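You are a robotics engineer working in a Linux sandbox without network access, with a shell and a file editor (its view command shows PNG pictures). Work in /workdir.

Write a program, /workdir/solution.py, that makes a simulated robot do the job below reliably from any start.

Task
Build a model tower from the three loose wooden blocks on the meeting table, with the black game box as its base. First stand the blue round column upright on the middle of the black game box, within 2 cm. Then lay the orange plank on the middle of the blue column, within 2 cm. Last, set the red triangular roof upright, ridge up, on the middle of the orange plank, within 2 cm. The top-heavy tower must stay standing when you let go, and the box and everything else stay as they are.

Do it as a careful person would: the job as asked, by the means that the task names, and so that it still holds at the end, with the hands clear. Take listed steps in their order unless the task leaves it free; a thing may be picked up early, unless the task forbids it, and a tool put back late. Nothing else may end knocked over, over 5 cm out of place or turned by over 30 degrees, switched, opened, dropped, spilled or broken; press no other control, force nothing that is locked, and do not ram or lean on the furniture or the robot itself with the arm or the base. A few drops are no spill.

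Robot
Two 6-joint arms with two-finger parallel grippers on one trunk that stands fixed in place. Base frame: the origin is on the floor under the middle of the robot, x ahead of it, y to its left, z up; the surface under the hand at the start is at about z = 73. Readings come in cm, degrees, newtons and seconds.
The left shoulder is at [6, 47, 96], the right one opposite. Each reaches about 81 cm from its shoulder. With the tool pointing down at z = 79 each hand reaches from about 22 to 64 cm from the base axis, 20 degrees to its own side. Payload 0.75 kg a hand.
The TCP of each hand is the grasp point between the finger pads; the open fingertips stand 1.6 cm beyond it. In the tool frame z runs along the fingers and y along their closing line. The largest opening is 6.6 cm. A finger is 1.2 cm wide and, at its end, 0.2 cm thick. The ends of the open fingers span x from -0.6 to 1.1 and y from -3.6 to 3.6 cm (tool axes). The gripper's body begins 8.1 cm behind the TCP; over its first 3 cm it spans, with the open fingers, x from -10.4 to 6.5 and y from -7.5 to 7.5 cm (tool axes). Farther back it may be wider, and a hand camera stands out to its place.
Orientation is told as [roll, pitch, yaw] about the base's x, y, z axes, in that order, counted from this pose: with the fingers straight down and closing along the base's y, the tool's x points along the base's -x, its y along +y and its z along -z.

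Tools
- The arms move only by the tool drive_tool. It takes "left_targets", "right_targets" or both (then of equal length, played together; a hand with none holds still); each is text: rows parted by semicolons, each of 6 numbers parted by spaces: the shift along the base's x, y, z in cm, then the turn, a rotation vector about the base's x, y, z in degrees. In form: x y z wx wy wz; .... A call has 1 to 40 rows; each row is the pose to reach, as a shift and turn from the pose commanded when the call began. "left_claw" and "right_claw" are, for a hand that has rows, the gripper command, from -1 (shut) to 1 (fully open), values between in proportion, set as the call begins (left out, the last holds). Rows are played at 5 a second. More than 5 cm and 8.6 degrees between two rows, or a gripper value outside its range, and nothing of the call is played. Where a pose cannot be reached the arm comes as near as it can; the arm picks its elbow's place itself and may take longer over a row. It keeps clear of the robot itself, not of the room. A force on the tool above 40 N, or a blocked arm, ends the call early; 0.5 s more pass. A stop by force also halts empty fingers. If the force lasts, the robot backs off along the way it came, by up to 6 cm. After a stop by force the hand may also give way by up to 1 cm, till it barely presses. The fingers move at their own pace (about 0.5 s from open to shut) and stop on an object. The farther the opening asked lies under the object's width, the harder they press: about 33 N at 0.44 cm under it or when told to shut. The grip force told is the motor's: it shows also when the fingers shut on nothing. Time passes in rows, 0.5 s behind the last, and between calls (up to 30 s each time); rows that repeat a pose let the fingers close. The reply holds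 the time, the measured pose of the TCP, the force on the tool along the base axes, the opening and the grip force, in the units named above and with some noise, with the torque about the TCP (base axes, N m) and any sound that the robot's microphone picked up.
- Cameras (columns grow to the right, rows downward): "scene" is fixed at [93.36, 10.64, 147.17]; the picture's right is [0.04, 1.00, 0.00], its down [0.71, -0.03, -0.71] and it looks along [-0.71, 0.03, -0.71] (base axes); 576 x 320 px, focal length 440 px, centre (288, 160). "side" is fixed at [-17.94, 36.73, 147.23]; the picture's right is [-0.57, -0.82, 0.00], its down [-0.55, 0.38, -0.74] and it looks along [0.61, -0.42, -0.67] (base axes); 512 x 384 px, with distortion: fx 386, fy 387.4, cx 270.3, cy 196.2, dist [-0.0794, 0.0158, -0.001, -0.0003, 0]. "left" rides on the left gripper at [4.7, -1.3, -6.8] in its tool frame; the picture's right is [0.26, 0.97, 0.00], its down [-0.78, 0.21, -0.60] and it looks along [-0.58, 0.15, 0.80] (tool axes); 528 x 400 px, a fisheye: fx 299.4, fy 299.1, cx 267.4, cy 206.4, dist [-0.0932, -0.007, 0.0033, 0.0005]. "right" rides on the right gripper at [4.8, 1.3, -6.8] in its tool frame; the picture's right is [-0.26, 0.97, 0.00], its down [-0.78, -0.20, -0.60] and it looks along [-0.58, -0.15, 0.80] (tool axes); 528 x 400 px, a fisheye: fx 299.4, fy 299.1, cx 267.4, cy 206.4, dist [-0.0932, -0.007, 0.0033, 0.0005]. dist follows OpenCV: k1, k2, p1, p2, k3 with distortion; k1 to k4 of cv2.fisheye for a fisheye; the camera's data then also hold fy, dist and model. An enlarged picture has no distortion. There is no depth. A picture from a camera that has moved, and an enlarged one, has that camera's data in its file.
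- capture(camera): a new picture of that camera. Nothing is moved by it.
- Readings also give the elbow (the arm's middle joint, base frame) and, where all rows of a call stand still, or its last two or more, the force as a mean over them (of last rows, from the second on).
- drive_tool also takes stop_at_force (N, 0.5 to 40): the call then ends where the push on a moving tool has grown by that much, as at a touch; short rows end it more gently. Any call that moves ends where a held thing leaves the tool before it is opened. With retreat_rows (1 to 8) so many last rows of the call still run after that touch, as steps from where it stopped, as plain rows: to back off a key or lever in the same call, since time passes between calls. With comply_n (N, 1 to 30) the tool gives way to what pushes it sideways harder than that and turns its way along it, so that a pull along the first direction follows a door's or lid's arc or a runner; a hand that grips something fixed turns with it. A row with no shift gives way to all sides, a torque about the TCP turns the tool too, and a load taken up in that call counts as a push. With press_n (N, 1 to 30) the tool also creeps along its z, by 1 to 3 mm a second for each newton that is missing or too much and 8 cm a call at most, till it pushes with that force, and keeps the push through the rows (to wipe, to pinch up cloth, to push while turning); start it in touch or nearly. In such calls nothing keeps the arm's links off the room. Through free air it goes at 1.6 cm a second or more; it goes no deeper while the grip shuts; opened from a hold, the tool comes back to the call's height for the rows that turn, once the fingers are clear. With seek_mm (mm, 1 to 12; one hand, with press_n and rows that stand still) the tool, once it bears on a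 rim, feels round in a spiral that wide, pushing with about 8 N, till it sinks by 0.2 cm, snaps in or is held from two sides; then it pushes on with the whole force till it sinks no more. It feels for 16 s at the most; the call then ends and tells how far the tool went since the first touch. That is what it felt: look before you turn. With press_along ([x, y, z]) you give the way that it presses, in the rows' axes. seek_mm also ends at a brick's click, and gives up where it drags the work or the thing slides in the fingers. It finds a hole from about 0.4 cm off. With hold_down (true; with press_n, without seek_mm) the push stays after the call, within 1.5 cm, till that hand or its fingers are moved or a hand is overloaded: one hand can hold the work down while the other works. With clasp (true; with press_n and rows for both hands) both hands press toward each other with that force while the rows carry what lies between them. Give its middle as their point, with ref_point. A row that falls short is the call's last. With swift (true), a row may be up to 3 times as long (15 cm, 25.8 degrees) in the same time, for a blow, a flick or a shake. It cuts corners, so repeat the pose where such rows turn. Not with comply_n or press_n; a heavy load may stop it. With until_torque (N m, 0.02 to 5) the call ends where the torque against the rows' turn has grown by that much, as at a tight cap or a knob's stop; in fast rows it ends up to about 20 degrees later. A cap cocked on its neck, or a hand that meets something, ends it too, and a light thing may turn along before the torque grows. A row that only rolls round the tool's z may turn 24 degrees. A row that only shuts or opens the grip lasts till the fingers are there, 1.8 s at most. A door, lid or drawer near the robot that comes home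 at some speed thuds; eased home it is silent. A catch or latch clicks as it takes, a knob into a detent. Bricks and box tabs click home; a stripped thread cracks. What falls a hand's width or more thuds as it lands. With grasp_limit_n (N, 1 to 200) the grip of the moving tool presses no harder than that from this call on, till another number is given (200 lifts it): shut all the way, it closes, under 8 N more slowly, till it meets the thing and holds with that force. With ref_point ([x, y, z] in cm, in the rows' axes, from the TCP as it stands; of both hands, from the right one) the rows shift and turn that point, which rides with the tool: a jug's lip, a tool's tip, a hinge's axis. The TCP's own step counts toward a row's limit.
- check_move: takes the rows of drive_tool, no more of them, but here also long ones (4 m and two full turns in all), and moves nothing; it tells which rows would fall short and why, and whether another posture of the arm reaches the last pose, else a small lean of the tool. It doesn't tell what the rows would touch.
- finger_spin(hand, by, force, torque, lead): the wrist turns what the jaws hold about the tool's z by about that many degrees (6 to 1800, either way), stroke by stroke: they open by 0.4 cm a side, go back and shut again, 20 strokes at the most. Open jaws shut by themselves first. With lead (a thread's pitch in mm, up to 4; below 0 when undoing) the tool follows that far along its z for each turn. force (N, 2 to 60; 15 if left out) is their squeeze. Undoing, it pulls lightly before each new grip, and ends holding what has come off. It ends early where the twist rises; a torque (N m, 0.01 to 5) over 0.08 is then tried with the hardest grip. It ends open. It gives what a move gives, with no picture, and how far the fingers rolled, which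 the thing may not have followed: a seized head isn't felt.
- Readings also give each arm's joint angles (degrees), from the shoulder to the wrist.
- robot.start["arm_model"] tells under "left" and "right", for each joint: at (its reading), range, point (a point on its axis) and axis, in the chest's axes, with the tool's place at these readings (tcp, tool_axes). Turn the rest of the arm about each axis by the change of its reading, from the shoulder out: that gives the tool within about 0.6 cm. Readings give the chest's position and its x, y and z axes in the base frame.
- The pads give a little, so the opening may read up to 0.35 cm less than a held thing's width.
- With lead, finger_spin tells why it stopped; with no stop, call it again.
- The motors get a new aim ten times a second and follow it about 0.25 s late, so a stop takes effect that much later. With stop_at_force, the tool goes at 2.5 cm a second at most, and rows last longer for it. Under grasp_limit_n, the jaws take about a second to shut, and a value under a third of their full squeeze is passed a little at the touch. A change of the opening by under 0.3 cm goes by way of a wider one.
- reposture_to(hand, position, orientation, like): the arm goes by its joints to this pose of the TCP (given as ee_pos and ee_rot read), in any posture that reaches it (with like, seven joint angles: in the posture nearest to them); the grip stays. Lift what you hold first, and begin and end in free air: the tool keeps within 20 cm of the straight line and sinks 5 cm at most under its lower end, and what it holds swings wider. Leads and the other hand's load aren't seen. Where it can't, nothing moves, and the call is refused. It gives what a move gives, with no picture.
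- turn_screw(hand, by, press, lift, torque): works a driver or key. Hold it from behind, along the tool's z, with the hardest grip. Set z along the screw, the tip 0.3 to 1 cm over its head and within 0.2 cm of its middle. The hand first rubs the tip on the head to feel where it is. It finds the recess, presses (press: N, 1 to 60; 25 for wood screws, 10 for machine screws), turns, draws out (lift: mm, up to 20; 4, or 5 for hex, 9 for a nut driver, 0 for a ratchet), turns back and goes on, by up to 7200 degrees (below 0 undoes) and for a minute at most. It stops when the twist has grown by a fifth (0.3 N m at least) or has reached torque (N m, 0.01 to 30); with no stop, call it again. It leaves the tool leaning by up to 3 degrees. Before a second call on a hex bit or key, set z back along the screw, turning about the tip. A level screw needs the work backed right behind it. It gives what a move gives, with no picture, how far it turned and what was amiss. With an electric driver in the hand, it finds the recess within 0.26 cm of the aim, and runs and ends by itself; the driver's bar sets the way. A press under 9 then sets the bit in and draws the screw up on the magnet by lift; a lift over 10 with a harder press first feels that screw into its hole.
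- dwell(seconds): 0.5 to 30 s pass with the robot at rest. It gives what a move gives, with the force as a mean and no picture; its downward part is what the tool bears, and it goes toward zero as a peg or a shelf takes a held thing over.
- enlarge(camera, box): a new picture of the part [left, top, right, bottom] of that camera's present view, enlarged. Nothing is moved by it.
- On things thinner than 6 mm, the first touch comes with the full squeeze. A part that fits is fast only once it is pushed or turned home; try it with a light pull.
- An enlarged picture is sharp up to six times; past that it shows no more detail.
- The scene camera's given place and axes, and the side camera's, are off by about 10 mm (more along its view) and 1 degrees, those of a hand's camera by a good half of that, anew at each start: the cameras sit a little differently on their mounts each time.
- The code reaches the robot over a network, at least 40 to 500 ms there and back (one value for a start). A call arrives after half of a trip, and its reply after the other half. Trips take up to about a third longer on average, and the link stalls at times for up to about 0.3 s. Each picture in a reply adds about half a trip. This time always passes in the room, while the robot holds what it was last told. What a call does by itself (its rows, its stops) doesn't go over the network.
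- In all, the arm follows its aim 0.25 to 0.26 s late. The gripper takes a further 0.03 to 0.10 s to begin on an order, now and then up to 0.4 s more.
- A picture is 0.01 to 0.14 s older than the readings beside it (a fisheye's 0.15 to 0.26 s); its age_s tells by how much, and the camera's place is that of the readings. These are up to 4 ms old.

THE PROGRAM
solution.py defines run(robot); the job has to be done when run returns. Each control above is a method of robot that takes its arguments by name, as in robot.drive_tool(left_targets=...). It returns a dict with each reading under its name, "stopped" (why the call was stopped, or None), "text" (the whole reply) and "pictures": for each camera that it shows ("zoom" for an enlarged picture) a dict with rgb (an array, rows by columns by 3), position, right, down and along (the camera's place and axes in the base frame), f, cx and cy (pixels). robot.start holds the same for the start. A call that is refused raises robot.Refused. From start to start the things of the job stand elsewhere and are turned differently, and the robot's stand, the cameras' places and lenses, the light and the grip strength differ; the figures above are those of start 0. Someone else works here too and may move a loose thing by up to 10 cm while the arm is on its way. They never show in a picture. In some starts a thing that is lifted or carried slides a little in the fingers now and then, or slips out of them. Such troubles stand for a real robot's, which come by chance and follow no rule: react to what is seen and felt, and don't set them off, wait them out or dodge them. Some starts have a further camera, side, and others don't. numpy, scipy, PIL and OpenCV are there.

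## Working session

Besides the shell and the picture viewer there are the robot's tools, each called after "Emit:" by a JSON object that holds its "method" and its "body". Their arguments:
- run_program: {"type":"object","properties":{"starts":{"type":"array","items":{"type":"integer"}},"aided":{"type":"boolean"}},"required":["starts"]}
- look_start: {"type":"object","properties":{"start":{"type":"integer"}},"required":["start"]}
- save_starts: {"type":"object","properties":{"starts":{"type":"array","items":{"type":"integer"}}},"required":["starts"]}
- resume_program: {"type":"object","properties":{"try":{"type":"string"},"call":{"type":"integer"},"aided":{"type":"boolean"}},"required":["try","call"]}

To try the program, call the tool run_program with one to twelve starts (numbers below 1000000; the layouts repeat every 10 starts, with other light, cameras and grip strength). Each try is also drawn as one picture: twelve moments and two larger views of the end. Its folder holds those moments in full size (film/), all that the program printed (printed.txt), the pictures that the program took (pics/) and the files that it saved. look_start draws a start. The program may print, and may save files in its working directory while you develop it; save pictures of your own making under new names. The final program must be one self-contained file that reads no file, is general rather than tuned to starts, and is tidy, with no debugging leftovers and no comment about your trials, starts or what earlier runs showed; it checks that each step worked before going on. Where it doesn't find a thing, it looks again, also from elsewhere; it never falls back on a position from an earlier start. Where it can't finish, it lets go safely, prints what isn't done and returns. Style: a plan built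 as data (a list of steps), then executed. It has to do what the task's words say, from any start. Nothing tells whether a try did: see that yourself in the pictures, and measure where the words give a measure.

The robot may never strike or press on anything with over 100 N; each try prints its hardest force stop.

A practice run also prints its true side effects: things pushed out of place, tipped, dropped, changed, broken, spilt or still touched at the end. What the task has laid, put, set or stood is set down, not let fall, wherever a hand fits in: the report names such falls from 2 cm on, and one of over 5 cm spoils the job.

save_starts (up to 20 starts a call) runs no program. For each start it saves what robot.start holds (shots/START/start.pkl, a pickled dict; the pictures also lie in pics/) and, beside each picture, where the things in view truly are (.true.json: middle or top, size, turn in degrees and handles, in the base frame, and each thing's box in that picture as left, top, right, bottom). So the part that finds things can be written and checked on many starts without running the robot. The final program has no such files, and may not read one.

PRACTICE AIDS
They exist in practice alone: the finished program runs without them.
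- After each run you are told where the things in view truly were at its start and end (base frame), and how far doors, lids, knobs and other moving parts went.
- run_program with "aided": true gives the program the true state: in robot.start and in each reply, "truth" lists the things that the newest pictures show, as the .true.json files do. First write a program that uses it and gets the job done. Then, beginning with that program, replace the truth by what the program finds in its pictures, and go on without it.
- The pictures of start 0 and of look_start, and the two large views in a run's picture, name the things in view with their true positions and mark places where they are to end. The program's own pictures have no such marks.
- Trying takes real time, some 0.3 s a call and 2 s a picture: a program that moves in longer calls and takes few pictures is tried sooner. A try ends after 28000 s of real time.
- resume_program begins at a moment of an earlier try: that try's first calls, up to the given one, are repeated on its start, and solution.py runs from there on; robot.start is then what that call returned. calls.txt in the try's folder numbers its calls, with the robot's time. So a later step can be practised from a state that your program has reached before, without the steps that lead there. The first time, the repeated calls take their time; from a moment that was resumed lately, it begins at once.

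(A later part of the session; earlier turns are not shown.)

```bash
cd /workdir; ls runs | tail -12; for d in runs/019* runs/020*; do echo == $d; head -80 $d/printed.txt; done; cat src/rec.py; cat t_sl.py t_mc5.py
```

```text
015_start102
015_start103
015_start104
015_start105
015_start106
015_start107
015_start108
015_start109
016_start106
018_start106
019_start56
020_start105
== runs/019_start56
  0 TRIAL 42 12.7 9.5 0.7 30 117.2 [59.4 18.2 74.5] yaw -10 lean 30 d 51.2 q [ 24.  28. -41.  29.]
  0 TRIAL 55 7 8 0.3 30 110.4 [59.7 17.9 74.5] yaw 170 lean -30 d 51.0 q [ 24.  28. 138.  29.]
  0 TRIAL 55 12 8 0 30 108.9 [59.9 17.7 74.5] yaw 170 lean -30 d 51.3 q [ 24.  28. 139.  28.]
  0 TRIAL 65 6 7 0 15 10.1 [59.9 17.7 74.5] yaw 170 lean -15 d 55.9 q [  7.  52. 156.  21.]
 26    finger [-5.29 -0.62  0.73] plank [ 0. -0.  0.] 0
 29    finger [-4.19 -1.89  0.7 ] plank [ 0.35 -0.07  0.  ] 2
 31    finger [-3.35 -2.49  0.96] plank [ 0.99 -0.14  0.  ] 6
 33    finger [-2.94 -2.56  1.47] plank [ 1.34 -0.07  0.  ] 8
 35    finger [-2.05 -3.    1.56] plank [ 2.05 -0.07  0.  ] 12
 37    finger [-1.29 -3.32  1.57] plank [2.55 0.   0.  ] 16
 39    finger [-0.44 -3.36  1.93] plank [3.25 0.14 0.  ] 20
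== runs/020_start105
  5 TRIAL 42 12.7 9.5 0.7 15 7.7 [51.8 18.6 74.4] yaw 171 lean -15 d 48.6 q [ 10.  39. 147.  35.]
 31    finger [-4.88 -1.31  0.94] plank [ 0. -0.  0.] 0
 34    finger [-4.35 -1.88  0.67] plank [ 0.14 -0.    0.  ] 1
 37    finger [-3.07 -2.37  1.2 ] plank [1.34 0.07 0.  ] 7
 39    finger [-2.26 -2.63  1.4 ] plank [1.98 0.14 0.  ] 10
 41    finger [-1.64 -3.2   1.32] plank [2.4  0.14 0.  ] 14
 43    finger [-0.79 -3.49  1.37] plank [3.04 0.21 0.  ] 19
 45    finger [ 0.2  -3.84  1.37] plank [3.32 0.35 0.  ] 21
 47    finger [ 0.91 -3.99  1.47] plank [3.32 0.35 0.  ] 21
 50    finger [ 1.94 -3.79  1.97] plank [3.32 0.35 0.  ] 21
 53    finger [ 1.95 -3.56  1.9 ] plank [3.32 0.35 0.  ] 21
 62 TRIAL 55 12 9 0 15 115.6 [54.9 21.6 74.3] yaw -32 lean 15 d 50.0 q [-2. 39.  7. 33.]
 62 TRIAL 50 20 9 0.3 15 115.7 [54.8 21.9 74.3] yaw -32 lean 15 d 49.8 q [-2. 39.  7. 33.]
 62 TRIAL 60 12 9 -0.7 15 115.2 [55.2 21.  74.3] yaw -32 lean 15 d 50.5 q [-2. 40.  6. 32.]
 62 TRIAL 42 12.7 9.5 0.7 38 110.8 [54.6 22.3 74.3] yaw -32 lean 38 d 42.2 q [-94.   4.  99.  39.]


# ================================================================ development recorder
import pickle, time, traceback, sys
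np.set_printoptions(precision=2, suppress=True, linewidth=200)
LOG = []; TRUTH = {}; CLOCK = [0]; LAST = {}
NAMES = {'toy column': COLUMN, 'toy plank': PLANK, 'toy roof': ROOF, 'game box': BOX}
class Rec:
    def __init__(s, r): s._r = r; s.start = r.start; s.Refused = r.Refused
    def __getattr__(s, k):
        f = getattr(s._r, k)
        def g(**a):
            rep = f(**a); CLOCK[0] += 1
            LOG.append(('call', k, a, rep if k == 'capture' else {n: v for n, v in rep.items() if n != 'pictures'}))
            if 'truth' in rep and k == 'capture':
                TRUTH.clear(); TRUTH.update({NAMES[t['name']]: t for t in rep['truth'] if t['name'] in NAMES and (t['name'] != 'game box' or t['size'][0] == 28)})
            if k != 'capture' and rep.get('pictures'): LAST['pics'] = LAST.get('pics', 0) + 1
            if k == 'drive_tool' and (rep.get('sound') or 'heard' in rep['text']): say('   sound', rep.get('sound'), [l for l in rep['text'].split('\n') if 'heard' in l])
            return rep
        return g
DBG = []
def say(*a): DBG.append(' '.join(map(str, ('%3d' % CLOCK[0], *a))))
_print = print
def print(*a, **k): say(*a); _print('%3d' % CLOCK[0], *a, **k)
def _desc(h, t):
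    st, an, _ = posture(h.shoulder, t); yaw = bearing(t[:3, 1]) - 90; lean = np.degrees(np.arcsin(t[:3, 2] @ rot([0, 0, yaw])[:, 0]))
    return f'{apply(t, PINCH).round(1)} yaw {wrap(yaw):.0f} lean {lean:.0f} d {st:.1f} q {np.round(an)}'
def _cmp(sc, block, frame):
    if block not in TRUTH: return ''
    t = TRUTH[block]; c = apply(frame, (block.low + block.high) / 2)
    if BOX in TRUTH:
        b = TRUTH[BOX]; c = apply(pose([*b['centre'][:2], 77], rot([0, 0, b['yaw']])) @ inverse(sc.poses[BOX]), c)
    return f"err{'' if BOX in TRUTH else '(abs)'} {c - t['centre']} tilt {tilt_of(frame[:3, 2]):.1f}/{t['tilt']}"
def wrapm(cls, name, after):
    f = getattr(cls, name)
    def g(self, *a, **k):
        r = f(self, *a, **k); after(self, r, *a, **k); return r
    setattr(cls, name, g)
_fit = fit
def fit(view, shape, *a, **k):
    r = _fit(view, shape, *a, **k); LAST.setdefault(type(shape).__name__, []).append((r.found, r.sought)); return r
_sight = sight
def sight(*a):
    r = _sight(*a); LAST.setdefault('sight', []).append(r); return r
_look = Scene.look
def look(sc, hand):
    for k in ('Lid', 'Centred', 'sight', 'Block'): LAST[k] = []
    st = dict(side=hand.side, errors=(hand.errors.values, hand.errors.covariance), mount=hand.mount, load=hand.load and hand.load.name, hold=hand.hold, poses={b.name: p for b, p in sc.poses.items()})
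    try: r = _look(sc, hand)
    finally:
        st.update(reading=hand.reading, opening=hand.opening, after=hand.pose, doubt=hand.doubt, hold2=hand.hold); LOG.append(('look', st))
    e = hand.errors.step(hand.reading); roll = e[3:] @ hand.reading[:3, 2]
    say(f'   look {hand.side[0]} lid', ' '.join('%d/%d' % x for x in LAST['Lid'][:3]) + '.' * len(LAST['Lid'][3:]), f'roll {roll:.1f} off {e[:3].round(1)} {(e[3:] - roll * hand.reading[:3, 2]).round(1)} sd {np.trace(hand.doubt[:2, :2]) ** .5:.2f}',
        f'load {[round(float(a / max(b, 1)), 2) for a, b in LAST["Centred"][:2]]} max {max(a / max(b, 1) for a, b in LAST["Centred"]):.2f} of {len(LAST["Centred"])} w {hand.opening:.2f} mid {apply(hand.hold, hand.load.middle)} ' + _cmp(sc, hand.load, hand.pose @ hand.hold) if hand.load else '')
    return r
Scene.look = look
def _insp(sc, r, hand, block):
    s = max(LAST['sight'], key=lambda s: s.credit); LOG.append(('inspect', block.name, s.pose, s.view.carrier, s.credit))
    say(f'     inspect {block.name} {r} credit {s.credit:.2f} shown {s.shown:.2f} pinch {apply(inverse(s.pose) @ hand.pose, PINCH)}', _cmp(sc, block, s.pose))
wrapm(Scene, 'inspect', _insp)
wrapm(Scene, 'survey', lambda sc, r, *a: (LOG.append(('survey', {b.name: p for b, p in sc.poses.items()}, sc.cameras, [(h.pose, h.mount, h.opening) for h in sc.hands])), say('survey', {b.name[-6:]: (p[:3, 3].round(1).tolist(), round(bearing(p[:3, 0])), round(tilt_of(p[:3, 2]))) for b, p in sc.poses.items() if b is not PLATE}, 'cpu', round(time.process_time()))))
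wrapm(Planner, 'next_leg', lambda pl, leg, *a: say(f'LEG {leg.deed} {leg.block.name} {leg.hand.side} cost {leg.cost:.1f} along {abs(apply(leg.grip, PINCH)[0]):.0f} skew {0 if leg.block.round else wrap(bearing(leg.grip[:3, 1]) - 90, 180):.0f}', _desc(leg.hand, pl.poses[leg.block] @ leg.grip), '' if leg.spot is None else f'RELAY {leg.spot[:2, 3]}'))
wrapm(Planner, 'best_place', lambda pl, f, hand, *a: say('  place', None if f is None else _desc(hand, f @ inverse(hand.hold))))
wrapm(Planner, 'vantage', lambda pl, f, hand, base, tool: say('  vantage', (f - tool)[:3, 3]))
wrapm(Planner, 'route', lambda pl, p, hand, goal: (LOG.append(('route', hand.side, p)), say(f'  route {hand.side[0]} worst {pl.cost(hand, p[3:-2]).max():.1f} top {apply(p, PINCH)[:, 2].max():.0f}')))
wrapm(Hand, 'ease', lambda h, r, goal, *a, **k: say('     eased, miss', step_between(h.pose, goal).round(2)))
wrapm(Hand, 'shut', lambda h, r: say('   shut', h.opening))
_td = Hand.touch_down
def td(h, gap, *a):
    p = h.pose; r = _td(h, gap, *a); say(f'   touch_down {r} gap {gap:.2f} moved', step_between(p, h.pose)); return r
Hand.touch_down = td
wrapm(Builder, 'put', lambda b, r, *a: say('  PUT', [round(float(b.scene.offset(s.block, s.base)), 2) for s in PLAN]))
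_run = run
def run(robot):
    LOG.append(('start', robot.start))
    try: _run(Rec(robot))
    except Exception: traceback.print_exc(file=sys.stdout)
    finally:
        say('cpu', round(time.process_time()), 'extra pics', LAST.get('pics'))
        pickle.dump(LOG, open('log.pkl', 'wb')); open('dbg.txt', 'w').write('\n'.join(DBG) + '\n')
from dev import *
import glob
rooms={}
for f in sorted(glob.glob('rooms[0-9]*.pkl')): rooms.update(pickle.load(open(f,'rb')))
def desc(h,t):
    st,an,_=posture(h.shoulder,t); yaw=bearing(t[:3,1])-90; lean=np.degrees(np.arcsin(t[:3,2]@rot([0,0,yaw])[:,0]))
    w=apply(t,WRIST)-h.shoulder; j2=78.7-np.degrees(np.arcsin(w[2]/norm(w))+np.arccos(min(1,norm(w)/60.6)))
    return f'{apply(t,PINCH)} yaw {wrap(yaw):.0f} lean {lean:.0f} d {st:.1f} j2 {j2:.0f} q {np.round(an)}'
def setup(n):
    s,T=load(n); R=Room(); R.free,R.taken,R.wood,R.danger,P=rooms[n]; P={NB[k]:v for k,v in P.items()}
    hands=[Hand(FakeRobot(s),h) for h in('left','right')]
    for h in hands: h.reading=hand_pose([25,38*h.sign,101],-55*h.sign,0)
    return Planner(hands,P,R),P
if __name__=='__main__':
    pl,P=setup(106); P[COLUMN]=pl.places(COLUMN,BOX)[0][0]; P[PLANK]=PLANK.resting(0,[67.9,9.4,73],55)
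    print(P[BOX][:3,3]); h=pl.hands[0]
    for l in sorted(pl._carries(PLANK,COLUMN),key=lambda l:l.cost)[:2]: print('carry',l.cost,desc(l.hand,P[PLANK]@l.grip))
    for l in sorted(pl._slides(PLANK),key=lambda l:l.cost)[:8]: print('slide %.1f'%l.cost,(l.spot-P[PLANK])[:2,3],desc(l.hand,P[PLANK]@l.grip))
    for yaw in (0,-10,-20,-30,-40):
        for lean in (40,47,53):
            t=hand_pose([67.9,9.4,77.5],yaw,lean)[None]
            fingers=apply(t,FINGER_BODY); body=apply(t,HAND_BODY)
            print(desc(h,t[0]),'cost',pl.cost(h,t,PLANK),pl.cost(h,t@STAND_OFF,PLANK),'gap',pl._gap(body,PLANK),'danger',pl.room.danger_at(body).max().round(2),pl.room.danger_at(posture(h.shoulder,t)[2]).max().round(2))
from t_mc2 import *
for n in map(int,sys.argv[1:]):
    out=[]; N=0
    for pl,P,f in cases(n):
        N+=1; grips,gc=pl.grips(PLANK); c=(pl._costs(PLANK,f,grips,False)+gc).min()
        if c>=11:
            L=sorted(pl._swings(PLANK),key=lambda l:l.cost); m=f'   {where(pl,P,f)} take {c:.0f} '
            if L:
                l=L[0]; on=(pl._costs(PLANK,l.spot,grips,False)+gc).min()
                m+=f'swing {l.cost:.1f} onward {on:.1f} to {where(pl,P,l.spot)} | {desc(l.hand,f@l.grip).split("]",1)[1]}'
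            out.append((min(c,L[0].cost if L else 999)>=100,m))
    print(n,f'unfit {sum(o[0] for o in out)}/{N}',*[o[1] for o in sorted(out)],sep='\n',flush=True)
```

```bash
cd /workdir; cat src/p4_blocks.py
```

```text
# ---------------------------------------------------------------- the blocks

class Block:
    """A convex block. Its frame lies in the middle of its foot, with z up and y across its width."""

    ROUNDING = 0.1

    def __init__(self, name, corners, hues=None, pinches=(), tumbles=(), ridged=False):
        self.name, self.hues = name, hues
        self.pinches = pinches          # where it can be gripped: how far from its middle, and how high
        self.corners = np.array(corners, float)
        self.low, self.high = self.corners.min(0), self.corners.max(0)
        self.width, self.height = self.high[1] - self.low[1], self.high[2]
        self.middle = self.corners.mean(0)
        self.round = len(self.corners) > 8
        self.rests = [rot(turn) for turn in [(0, 0, 0), *tumbles]]
        self.flips = np.array([np.eye(4), pose(self.height * UP, rot([0, 180, 0]))][:1 if ridged else 2])
        hull = ConvexHull(self.corners)
        self.planes = np.unique(hull.equations.round(6), axis=0)
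        borders = [(*self.corners[np.intersect1d(hull.simplices[one], hull.simplices[other])],
                    hull.equations[one, :3], hull.equations[other, :3])
                   for one, others in enumerate(hull.neighbors) for other in others
                   if one < other and hull.equations[one, :3] @ hull.equations[other, :3] < 0.999]
        rows = [(point, tangent, first, second) for start, end, first, second in borders
                for point, tangent in zip(*along_line(start, end, 0.25, min(0.2, norm(end - start) / 4)))]
        points, self.tangents, self.first, self.second = (np.array(column) for column in zip(*rows))
        self.flatness = np.sum(self.first * self.second, -1)
        self.cores = points - self.ROUNDING * (self.first + self.second) / (1 + self.flatness[:, None])

    def resting(self, rest, spot, yaw):
        """The pose in which it lies on one of its faces with its middle over a spot of a surface."""
        axes = rot([0, 0, yaw]) @ self.rests[rest]
        middle, bottom = axes @ self.middle, (self.corners @ axes[2]).min()
        return pose(np.asarray(spot) - [middle[0], middle[1], bottom], axes)

    def restings(self, point, level, eye):
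        """Its distinct poses on a level, upright and tumbled, in which the eye sees it around a point."""
        frames = []
        for rest in range(len(self.rests)):
            turns = 1 if self.round and not rest else 360 if self is ROOF and rest else 180
            height = apply(self.resting(rest, level * UP, 0), self.middle)[2]
            x, y, _ = eye + (point - eye) * (eye[2] - height) / (eye[2] - point[2])
            frames += [self.resting(rest, [x, y, level], yaw) for yaw in range(0, turns, 12)]
        return frames

    def settled(self, frame, level):
        """The pose that it takes when let go in this one, on a surface at that height."""
        poses = [(alike, rest) for alike in self.alike(frame) for rest in range(len(self.rests))]
        alike, rest = max(poses, key=lambda pair: pair[0][2, :3] @ self.rests[pair[1]][2])
        yaw = turn_of(alike[:3, :3] @ self.rests[rest].T)[2]
        return self.resting(rest, [*apply(frame, self.middle)[:2], level], yaw)

    def tilted(self, frame, angle):
        """This pose tipped about the block's y, with an edge left at the level of its foot."""
        tipped = frame @ pose(axes=rot([0, angle, 0]))
        return moved(tipped, (frame[2, 3] - apply(tipped, self.corners)[:, 2].min()) * UP)

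    def on_side(self, frame):
        """Whether its width stands upright, so that no fingers can span it."""
        return not self.round and abs(frame[2, 1]) > 0.9

    def stands_round(self, frame):
        return self.round and abs(frame[2, 2]) > 0.9

    def alike(self, frame):
        """The poses that look the same as this one."""
        spins = pose(axes=rot(np.outer(range(0, 360, 10 if self.round else 180), UP)))
        return (frame @ spins @ self.flips[:, None]).reshape(-1, 4, 4)

    def gap(self, frame, points):
        """About how far the points lie from it."""
        local = apply(inverse(frame), points)
        beyond = np.maximum(self.low - local, local - self.high)
        if self.round:
            beyond[..., :2] = norm(local[..., :2])[..., None] - self.width / 2
        return beyond.max(-1)

    def paint(self, colours):
        """How much the colours look like this block's, from 0 to 1."""
        red, green, blue = np.moveaxis(colours, -1, 0)
        hue = np.degrees(np.arctan2(3 ** 0.5 * (green - blue), 2 * red - green - blue))
        middle, spread, fade = self.hues
        rich = np.ptp(colours, axis=-1) / (colours.max(-1) + 20)
        return np.clip(1 - (abs(wrap(hue - middle)) - spread) / fade, 0, 1) * np.clip(rich / 0.15 - 0.7, 0, 1)

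    def covers(self, frame, eye, points, margin=0.2):
        """Which of the points it hides from the eye."""
        to_local = inverse(frame)
        points = points + 3 * margin * unit(eye - points)
        start = self.planes[:, :3] @ apply(to_local, eye) + self.planes[:, 3] - margin
        end = apply(to_local, points) @ self.planes[:, :3].T + self.planes[:, 3] - margin
        crossing = start / np.where(abs(start - end) < 1e-9, 1e-9, start - end)
        enters = np.where(start > 0, np.where(end < 0, crossing, 2), 0).max(-1)
        leaves = np.where((start <= 0) & (end > 0), crossing, 1).min(-1)
        return enters < leaves

    def outline(self, frame, eye):
        """Points on its visible edges, their directions, and which of them bound its silhouette."""
        sight = unit(self.cores - apply(inverse(frame), eye))
        first, second = -np.sum(self.first * sight, -1), -np.sum(self.second * sight, -1)
        rim = (first > 0) != (second > 0)
        shown = rim | ((np.minimum(first, second) > 0.08) & (self.flatness < 0.8))
        across = unit(np.cross(self.tangents, sight))
        sense = np.sign(np.sum(across * (self.first + self.second), -1))[:, None]
        bulge = np.where(rim[:, None], across * sense, unit(self.first + self.second))
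        return (apply(frame, (self.cores + self.ROUNDING * bulge)[shown]),
                (self.tangents * sense)[shown] @ frame[:3, :3].T, rim[shown])

    def edges(self, view, frame, reach):
        points, tangents, rim = self.outline(frame, view.camera[:3, 3])
        middle = apply(frame, self.middle)
        scale = view.scale(middle)
        scan = Scan(view, points, tangents, reach, self, int(np.clip(0.22 * scale, 3, 8)))
        inner, outer = scan.behind(scan.colours), scan.ahead(scan.colours)
        core = self.paint(view.sample(view.pixels(0.6 * scan.points + 0.4 * middle)))[:, None]
        return scan.best(norm(scan.slope), self._likeness(inner, outer, rim[scan.kept, None], scale, core))

    def _likeness(self, inner, outer, rim, scale, core=0.0):
        """How much the colours on both sides fit an edge.

        From near, glare may hide the paint; so may shade or mirroring, where it shows farther in (`core`).
        """
        step = norm(inner - outer) / (0.5 * norm(inner + outer) + 40)
        paints = self.paint(np.array([inner, outer]))
        hidden = np.clip((np.min([inner, outer], -1) - 130) / 50, core, 1)
        faces = np.maximum(paints, 0.4 * nearness(scale) * hidden)
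        likeness = np.where(rim, faces[0] * (1 - 0.5 * paints[1]), 0.5 * faces.min(0))
        return likeness * np.clip(step / 0.15 - 0.2, 0, 1)

    def looks(self, view, frame):
        """At this pose: how much of it would show, is painted, is in glare, and how it stands out."""
        points, _, rim = self.outline(frame, view.camera[:3, 3])
        middle = apply(frame, self.middle)

        def colours_at(scale):
            spots = middle + scale * (points[rim] - middle)
            pixels = view.pixels(spots)
            return view.sample(pixels), view.shows(pixels, spots) & view.sees(spots, self)

        inner, shown = (np.concatenate(part) for part in zip(*map(colours_at, (0.2, 0.45, 0.7))))
        outer, around = colours_at(1.35)
        if shown.sum() < 10 or around.sum() < 10:
            return 0.0, 0.0, 0.0, 0.0
        paint = self.paint(inner[shown])
        glow = np.percentile(paint * inner[shown].max(-1), 70)
        rival = np.percentile((self.paint(outer) * outer.max(-1))[around], 60)
        return shown.mean(), paint.mean(), np.mean(inner[shown].min(-1) > 190), glow / (rival + 60)

    def search(self, view, frames, radius, count):
        """The best few of the poses, each slid across the view by up to `radius` to fit its edges."""
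        grid = np.arange(-radius, radius + 0.01, 0.35)
        slides = np.stack(np.meshgrid(grid, grid), -1).reshape(-1, 2)
        slides = slides[norm(slides) <= radius + 0.01]
        results = []
        for frame in frames:
            points, tangents, rim = (part[::3] for part in self.outline(frame, view.camera[:3, 3]))
            middle = apply(frame, self.middle)
            pixels, scale = view.pixels(points), view.scale(middle)
            way = unit(view.pixels(points + 0.05 * tangents) - pixels)
            outward = np.column_stack([way[:, 1], -way[:, 0]]) * max(1.5, 0.3 * scale)
            pixels = pixels + scale * slides[:, None]
            inner, outer = view.sample(pixels - outward), view.sample(pixels + outward)
            likeness = self._likeness(inner, outer, rim, scale)
            shown = view.shows(pixels, points) & view.shows(pixels + outward, points)
            scores = np.sum(likeness * shown, -1) / (shown.sum(-1) + 0.2 * len(points))
            best = np.argmax(scores)
            place = view.on_level(view.pixels(middle) + scale * slides[best], middle[2])
            results.append((scores[best], moved(frame, place - middle)))
        return [frame for _, frame in sorted(results, key=lambda result: -result[0])[:count]]


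def nearness(scale):
    """From 0 to 1: whether a block is so large in a picture that its outline alone tells it."""
    return np.clip((scale - 9) / 6, 0, 1)


def cuboid(*spans):
    return np.stack(np.meshgrid(*spans, indexing="ij"), -1).reshape(-1, 3)


COLUMN = Block("blue column",
               [(1.8 * np.cos(a), 1.8 * np.sin(a), z) for a in np.arange(32) * np.pi / 16 for z in (0, 5)],
               hues=(-140, 15, 15), pinches=[(0, 2.5)], tumbles=[(0, 90, 0)])
PLANK = Block("orange plank", cuboid((-4, 4), (-2, 2), (0, 2)),
              hues=(26, 10, 8), pinches=[(0, 1.0), (2, 1.0), (3, 1.0)], tumbles=[(0, 90, 0), (90, 0, 0)])
ROOF = Block("red roof", [(x, y, z) for x, z in ((-3.5, 0), (3.5, 0), (0, 3.5)) for y in (-2, 2)],
             hues=(-3, 9, 8), pinches=[(0, 1.3), (1.8, 0.9)], tumbles=[(0, 135, 0), (90, 0, 0)], ridged=True)
BOX = Block("black game box", cuboid((-14, 14), (-9.5, 9.5), (-4, 0)))
PLATE = Block("robot's base plate", cuboid((-19, 19), (-61, 61), (78.3, 83.3)))
LOOSE = (COLUMN, PLANK, ROOF)


@dataclass
class Sighting:
    """A block as fitted in one view."""
    view: View                  # at its corrected place
    pose: np.ndarray
    shown: float                # the share of the block that this view can show
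    credit: float               # from 0 to 1: how surely it is the block


def sight(view, block, frames, radius):
    """The best fit of a resting block within about `radius` of one of these poses."""
    sightings = []
    starts = block.search(view, frames, radius, 3 + len(frames) // 20)
    for frame in starts + frames * (len(frames) == 1):
        shift, turn = min(radius, 1.5), 1e-3 if block.stands_round(frame) else 20
        scale = view.scale(apply(frame, block.middle))
        result = fit(view, block, frame, (shift, shift, 1e-3, 1e-3, 1e-3, turn), narrowing(0.7 * scale))
        shown, paint, glare, glow = block.looks(result.view, result.pose)
        colour = min(1, paint / 0.8) * np.clip((glow - 0.6) / 0.35, 0, 1)
        colour = max(colour, nearness(scale) * min(1, paint / (0.4 - 0.3 * glare)))
        credit = result.support * colour * min(1, np.sqrt(shown / 0.8)) * (1 if frame[2, 2] > 0.9 else 0.93)
        sightings.append(Sighting(result.view, result.pose, shown, credit))
    return max(sightings, key=lambda sighting: sighting.credit)


def colour_peaks(view, block, middle, half, level, count, cell=0.5):
    """Points over a level where a patch of the block's size and colour stands out all round."""
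    height = level + block.middle[2]
    image, shown = top_view(view, middle, half, cell, height, block)
    value = np.float32(block.paint(image) * np.log(1 + np.ptp(image, axis=-1) / 30))
    weight = cv2.GaussianBlur(np.float32(shown), (0, 0), 0.7 / cell)
    core = cv2.GaussianBlur(value * shown, (0, 0), 0.7 / cell) / (weight + 1e-3)
    angles = np.arange(12) * np.pi / 6
    ring = [np.roll(np.where(weight > 0.3, core, np.nan), np.round(shift).astype(int), (0, 1))
            for shift in 5.5 / cell * np.column_stack([np.cos(angles), np.sin(angles)])]
    lift = np.sort(np.nan_to_num(core - np.array(ring), nan=0.1), axis=0)[1:6].mean(0) * (weight > 0.5)
    lift = cv2.GaussianBlur(np.float32(lift), (0, 0), 0.8 / cell)
    rows, columns = np.nonzero((lift == cv2.dilate(lift, np.ones((11, 11)))) & (lift > 0.04))
    spots = np.array(middle[:2]) - half + cell * (np.column_stack([columns, rows]) + 0.5)
    return [np.r_[spots[index], height] for index in np.argsort(-lift[rows, columns])[:count]]


class Clues:
    """What close looks and the hands have told of a block's whereabouts."""

    def __init__(self):
        self.last_place = None
        self.decoys = []                # places where it seemed to be, but wasn't

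    def trust(self, frame):
        """How much a sighting in this pose counts."""
        far = self.last_place is not None and norm((frame[:3, 3] - self.last_place)[:2]) > 20
        return 0.3 ** (far + sum(norm(frame[:3, 3] - decoy) < 3 for decoy in self.decoys))


def find_block(views, block, lid, tops, believed, clues):
    """The block's pose that the views agree on best, or None if none convinces.

    It is sought where it is believed to be, on the table, on the lid and on the `tops` of other blocks.
    """
    def merit(frame):
        checks = [sight(view, block, [frame], 1.05) for view in views]
        return sum(max(check.credit - 0.45, -0.15 * check.shown) for check in checks) * clues.trust(frame)

    rated = [] if believed is None else [(merit(believed) + 0.2, believed)]
    if rated and rated[0][0] > 0.8:
        return believed
    for view in views:
        peaks = colour_peaks(view, block, WORK_MIDDLE, 45, TABLE_Z, 8 if block is PLANK else 4)
        points = [point for point in peaks if BOX.gap(lid, point) > 0]
        points += [point for point in colour_peaks(view, block, lid[:3, 3], 20, LID_Z, 3)
                   if BOX.gap(lid, point - block.middle) < 1]
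        points += [top + block.middle for top in tops]
        eye = view.camera[:3, 3]
        sightings = [sight(view, block, block.restings(point, point[2] - block.middle[2], eye), 2.0)
                     for point in points]
        if believed is not None:
            sightings.append(sight(view, block, [believed], 3.5))
        sightings.sort(key=lambda sighting: -sighting.credit * clues.trust(sighting.pose))
        rated += [(merit(sighting.pose) + 0.01 * sighting.credit, sighting.pose)
                  for sighting in sightings[:2] if sighting.credit > 0.45]
    score, frame = max(rated, key=lambda pair: pair[0], default=(0, None))
    return frame if score > 0.12 else None
```

```bash
cd /workdir; cat src/mess.py; cat t_mc2.py; cat ed.py; cat runs/015_start106/printed.txt | tail -30; ls runs | wc -l; ls runs | cut -d_ -f1 | uniq -c
```

```text
# ================================================================ practice: tumble the blocks first
def lay(b, block, tilt=None, model=None):
    pl = b.planner; grips, gc = pl.grips(block)
    keep = np.array([abs(g[1, 1]) > .99 for g in grips]); grips, gc = grips[keep], gc[keep]
    takes = pl._costs(block, block.alike(b.poses[block]), grips, False) + gc
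    spots = pl.room.spots({o: f for o, f in b.poses.items() if o is not block})
    spots = spots[np.argsort(norm(spots - b.poses[block][:3, 3]) + norm(spots - [40, 0, 73]))[:16:2]]
    legs = []
    for s in spots:
        for yaw in range(0, 360, 45):
            f = block.tilted(block.resting(0, s, yaw), tilt)
            legs.append(pl._leg(block, grips, takes + pl._costs(block, block.alike(f), grips, True).min(1)[:, None], f))
    leg = pl._fittest(legs, block); say('LAY', block.name, leg.cost)
    if b.reach(leg):
        b.grip(leg.hand, block); b.put_on_table(leg.hand, block.alike(leg.spot)); return True

def mess(robot):
    b = Builder(robot, PLAN)
    for block in (ROOF, PLANK, COLUMN):
        for _ in range(3):
            try:
                if lay(b, block, 90): break
            except Trouble as t:
                say('mess trouble', t); b.finish(); b.look_round()
    b.look_round()
    say('=========== MESS DONE')
    b.scene.clues = {block: Clues() for block in LOOSE}
    b.work(); b.finish(); print(b.open_steps())
_run = mess
from t_sl import *
from scipy.ndimage import binary_fill_holes, binary_closing
def cases(n,N=60):
    rng=np.random.default_rng(n); pl,P=setup(n); pl.room.wood=binary_fill_holes(pl.room.wood|binary_closing(pl.room.wood,iterations=3))
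    P[COLUMN]=pl.places(COLUMN,BOX)[0][0]; f0=P[PLANK]
    for k in range(N):
        r,a=rng.uniform(5,10),rng.uniform(0,6.283); f=moved(f0,[r*np.cos(a),r*np.sin(a),0,0,0,rng.uniform(-12,12)])
        if any(o.gap(g,apply(f,PLANK.cores)).min()<0.7 for o,g in P.items() if o is not PLANK): continue
        if not pl.room.on_table(f[None,:3,3])[0]: continue
        P[PLANK]=f; yield pl,P,f
def where(pl,P,f):
    h=min(pl.hands,key=lambda h:norm(f[:3,3]-h.shoulder)); d=(f[:3,3]-h.shoulder)[:2]
    return f'({f[0,3]:.0f},{f[1,3]:.0f}) d{norm(d):.1f} a{wrap(bearing(f[:3,0])-bearing(d),180):.0f} g{BOX.gap(P[BOX],apply(f,PLANK.cores)).min():.1f}'
if __name__=='__main__':
  for n in map(int,sys.argv[1:]):
    bad=[]; cs=[]
    for pl,P,f in cases(n):
        grips,gc=pl.grips(PLANK); c=(pl._costs(PLANK,f,grips,False)+gc).min(); cs.append(c)
        if c>=12: bad.append(f'   {where(pl,P,f)} take {c:.0f}')
    print(n,f'{len(bad)}/{len(cs)}',*sorted(bad),sep='\n' if bad else ' ',flush=True)
def sub(p,a,b,n=1):
    p='/workdir/src/'+p; s=open(p).read(); assert s.count(a)==n,(p,a,s.count(a)); open(p,'w').write(s.replace(a,b))
Trouble: the orange plank is not where it was seen.
Trouble: the orange plank did not slide along.
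Trouble: the orange plank did not slide along.
Trouble: the orange plank is not where it was seen.
Trouble: the orange plank did not slide along.
Trouble: the orange plank did not slide along.
Trouble: the orange plank did not slide along.
Not done: lay the orange plank on the middle of the blue column.
Not done: set the red roof, ridge up, on the middle of the orange plank.
63
      1 002
      1 003
      1 005
      2 006
      4 007
      4 008
      2 009
     10 010
      2 011
      2 012
     10 013
     10 014
     10 015
      1 016
      1 018
      1 019
      1 020
```

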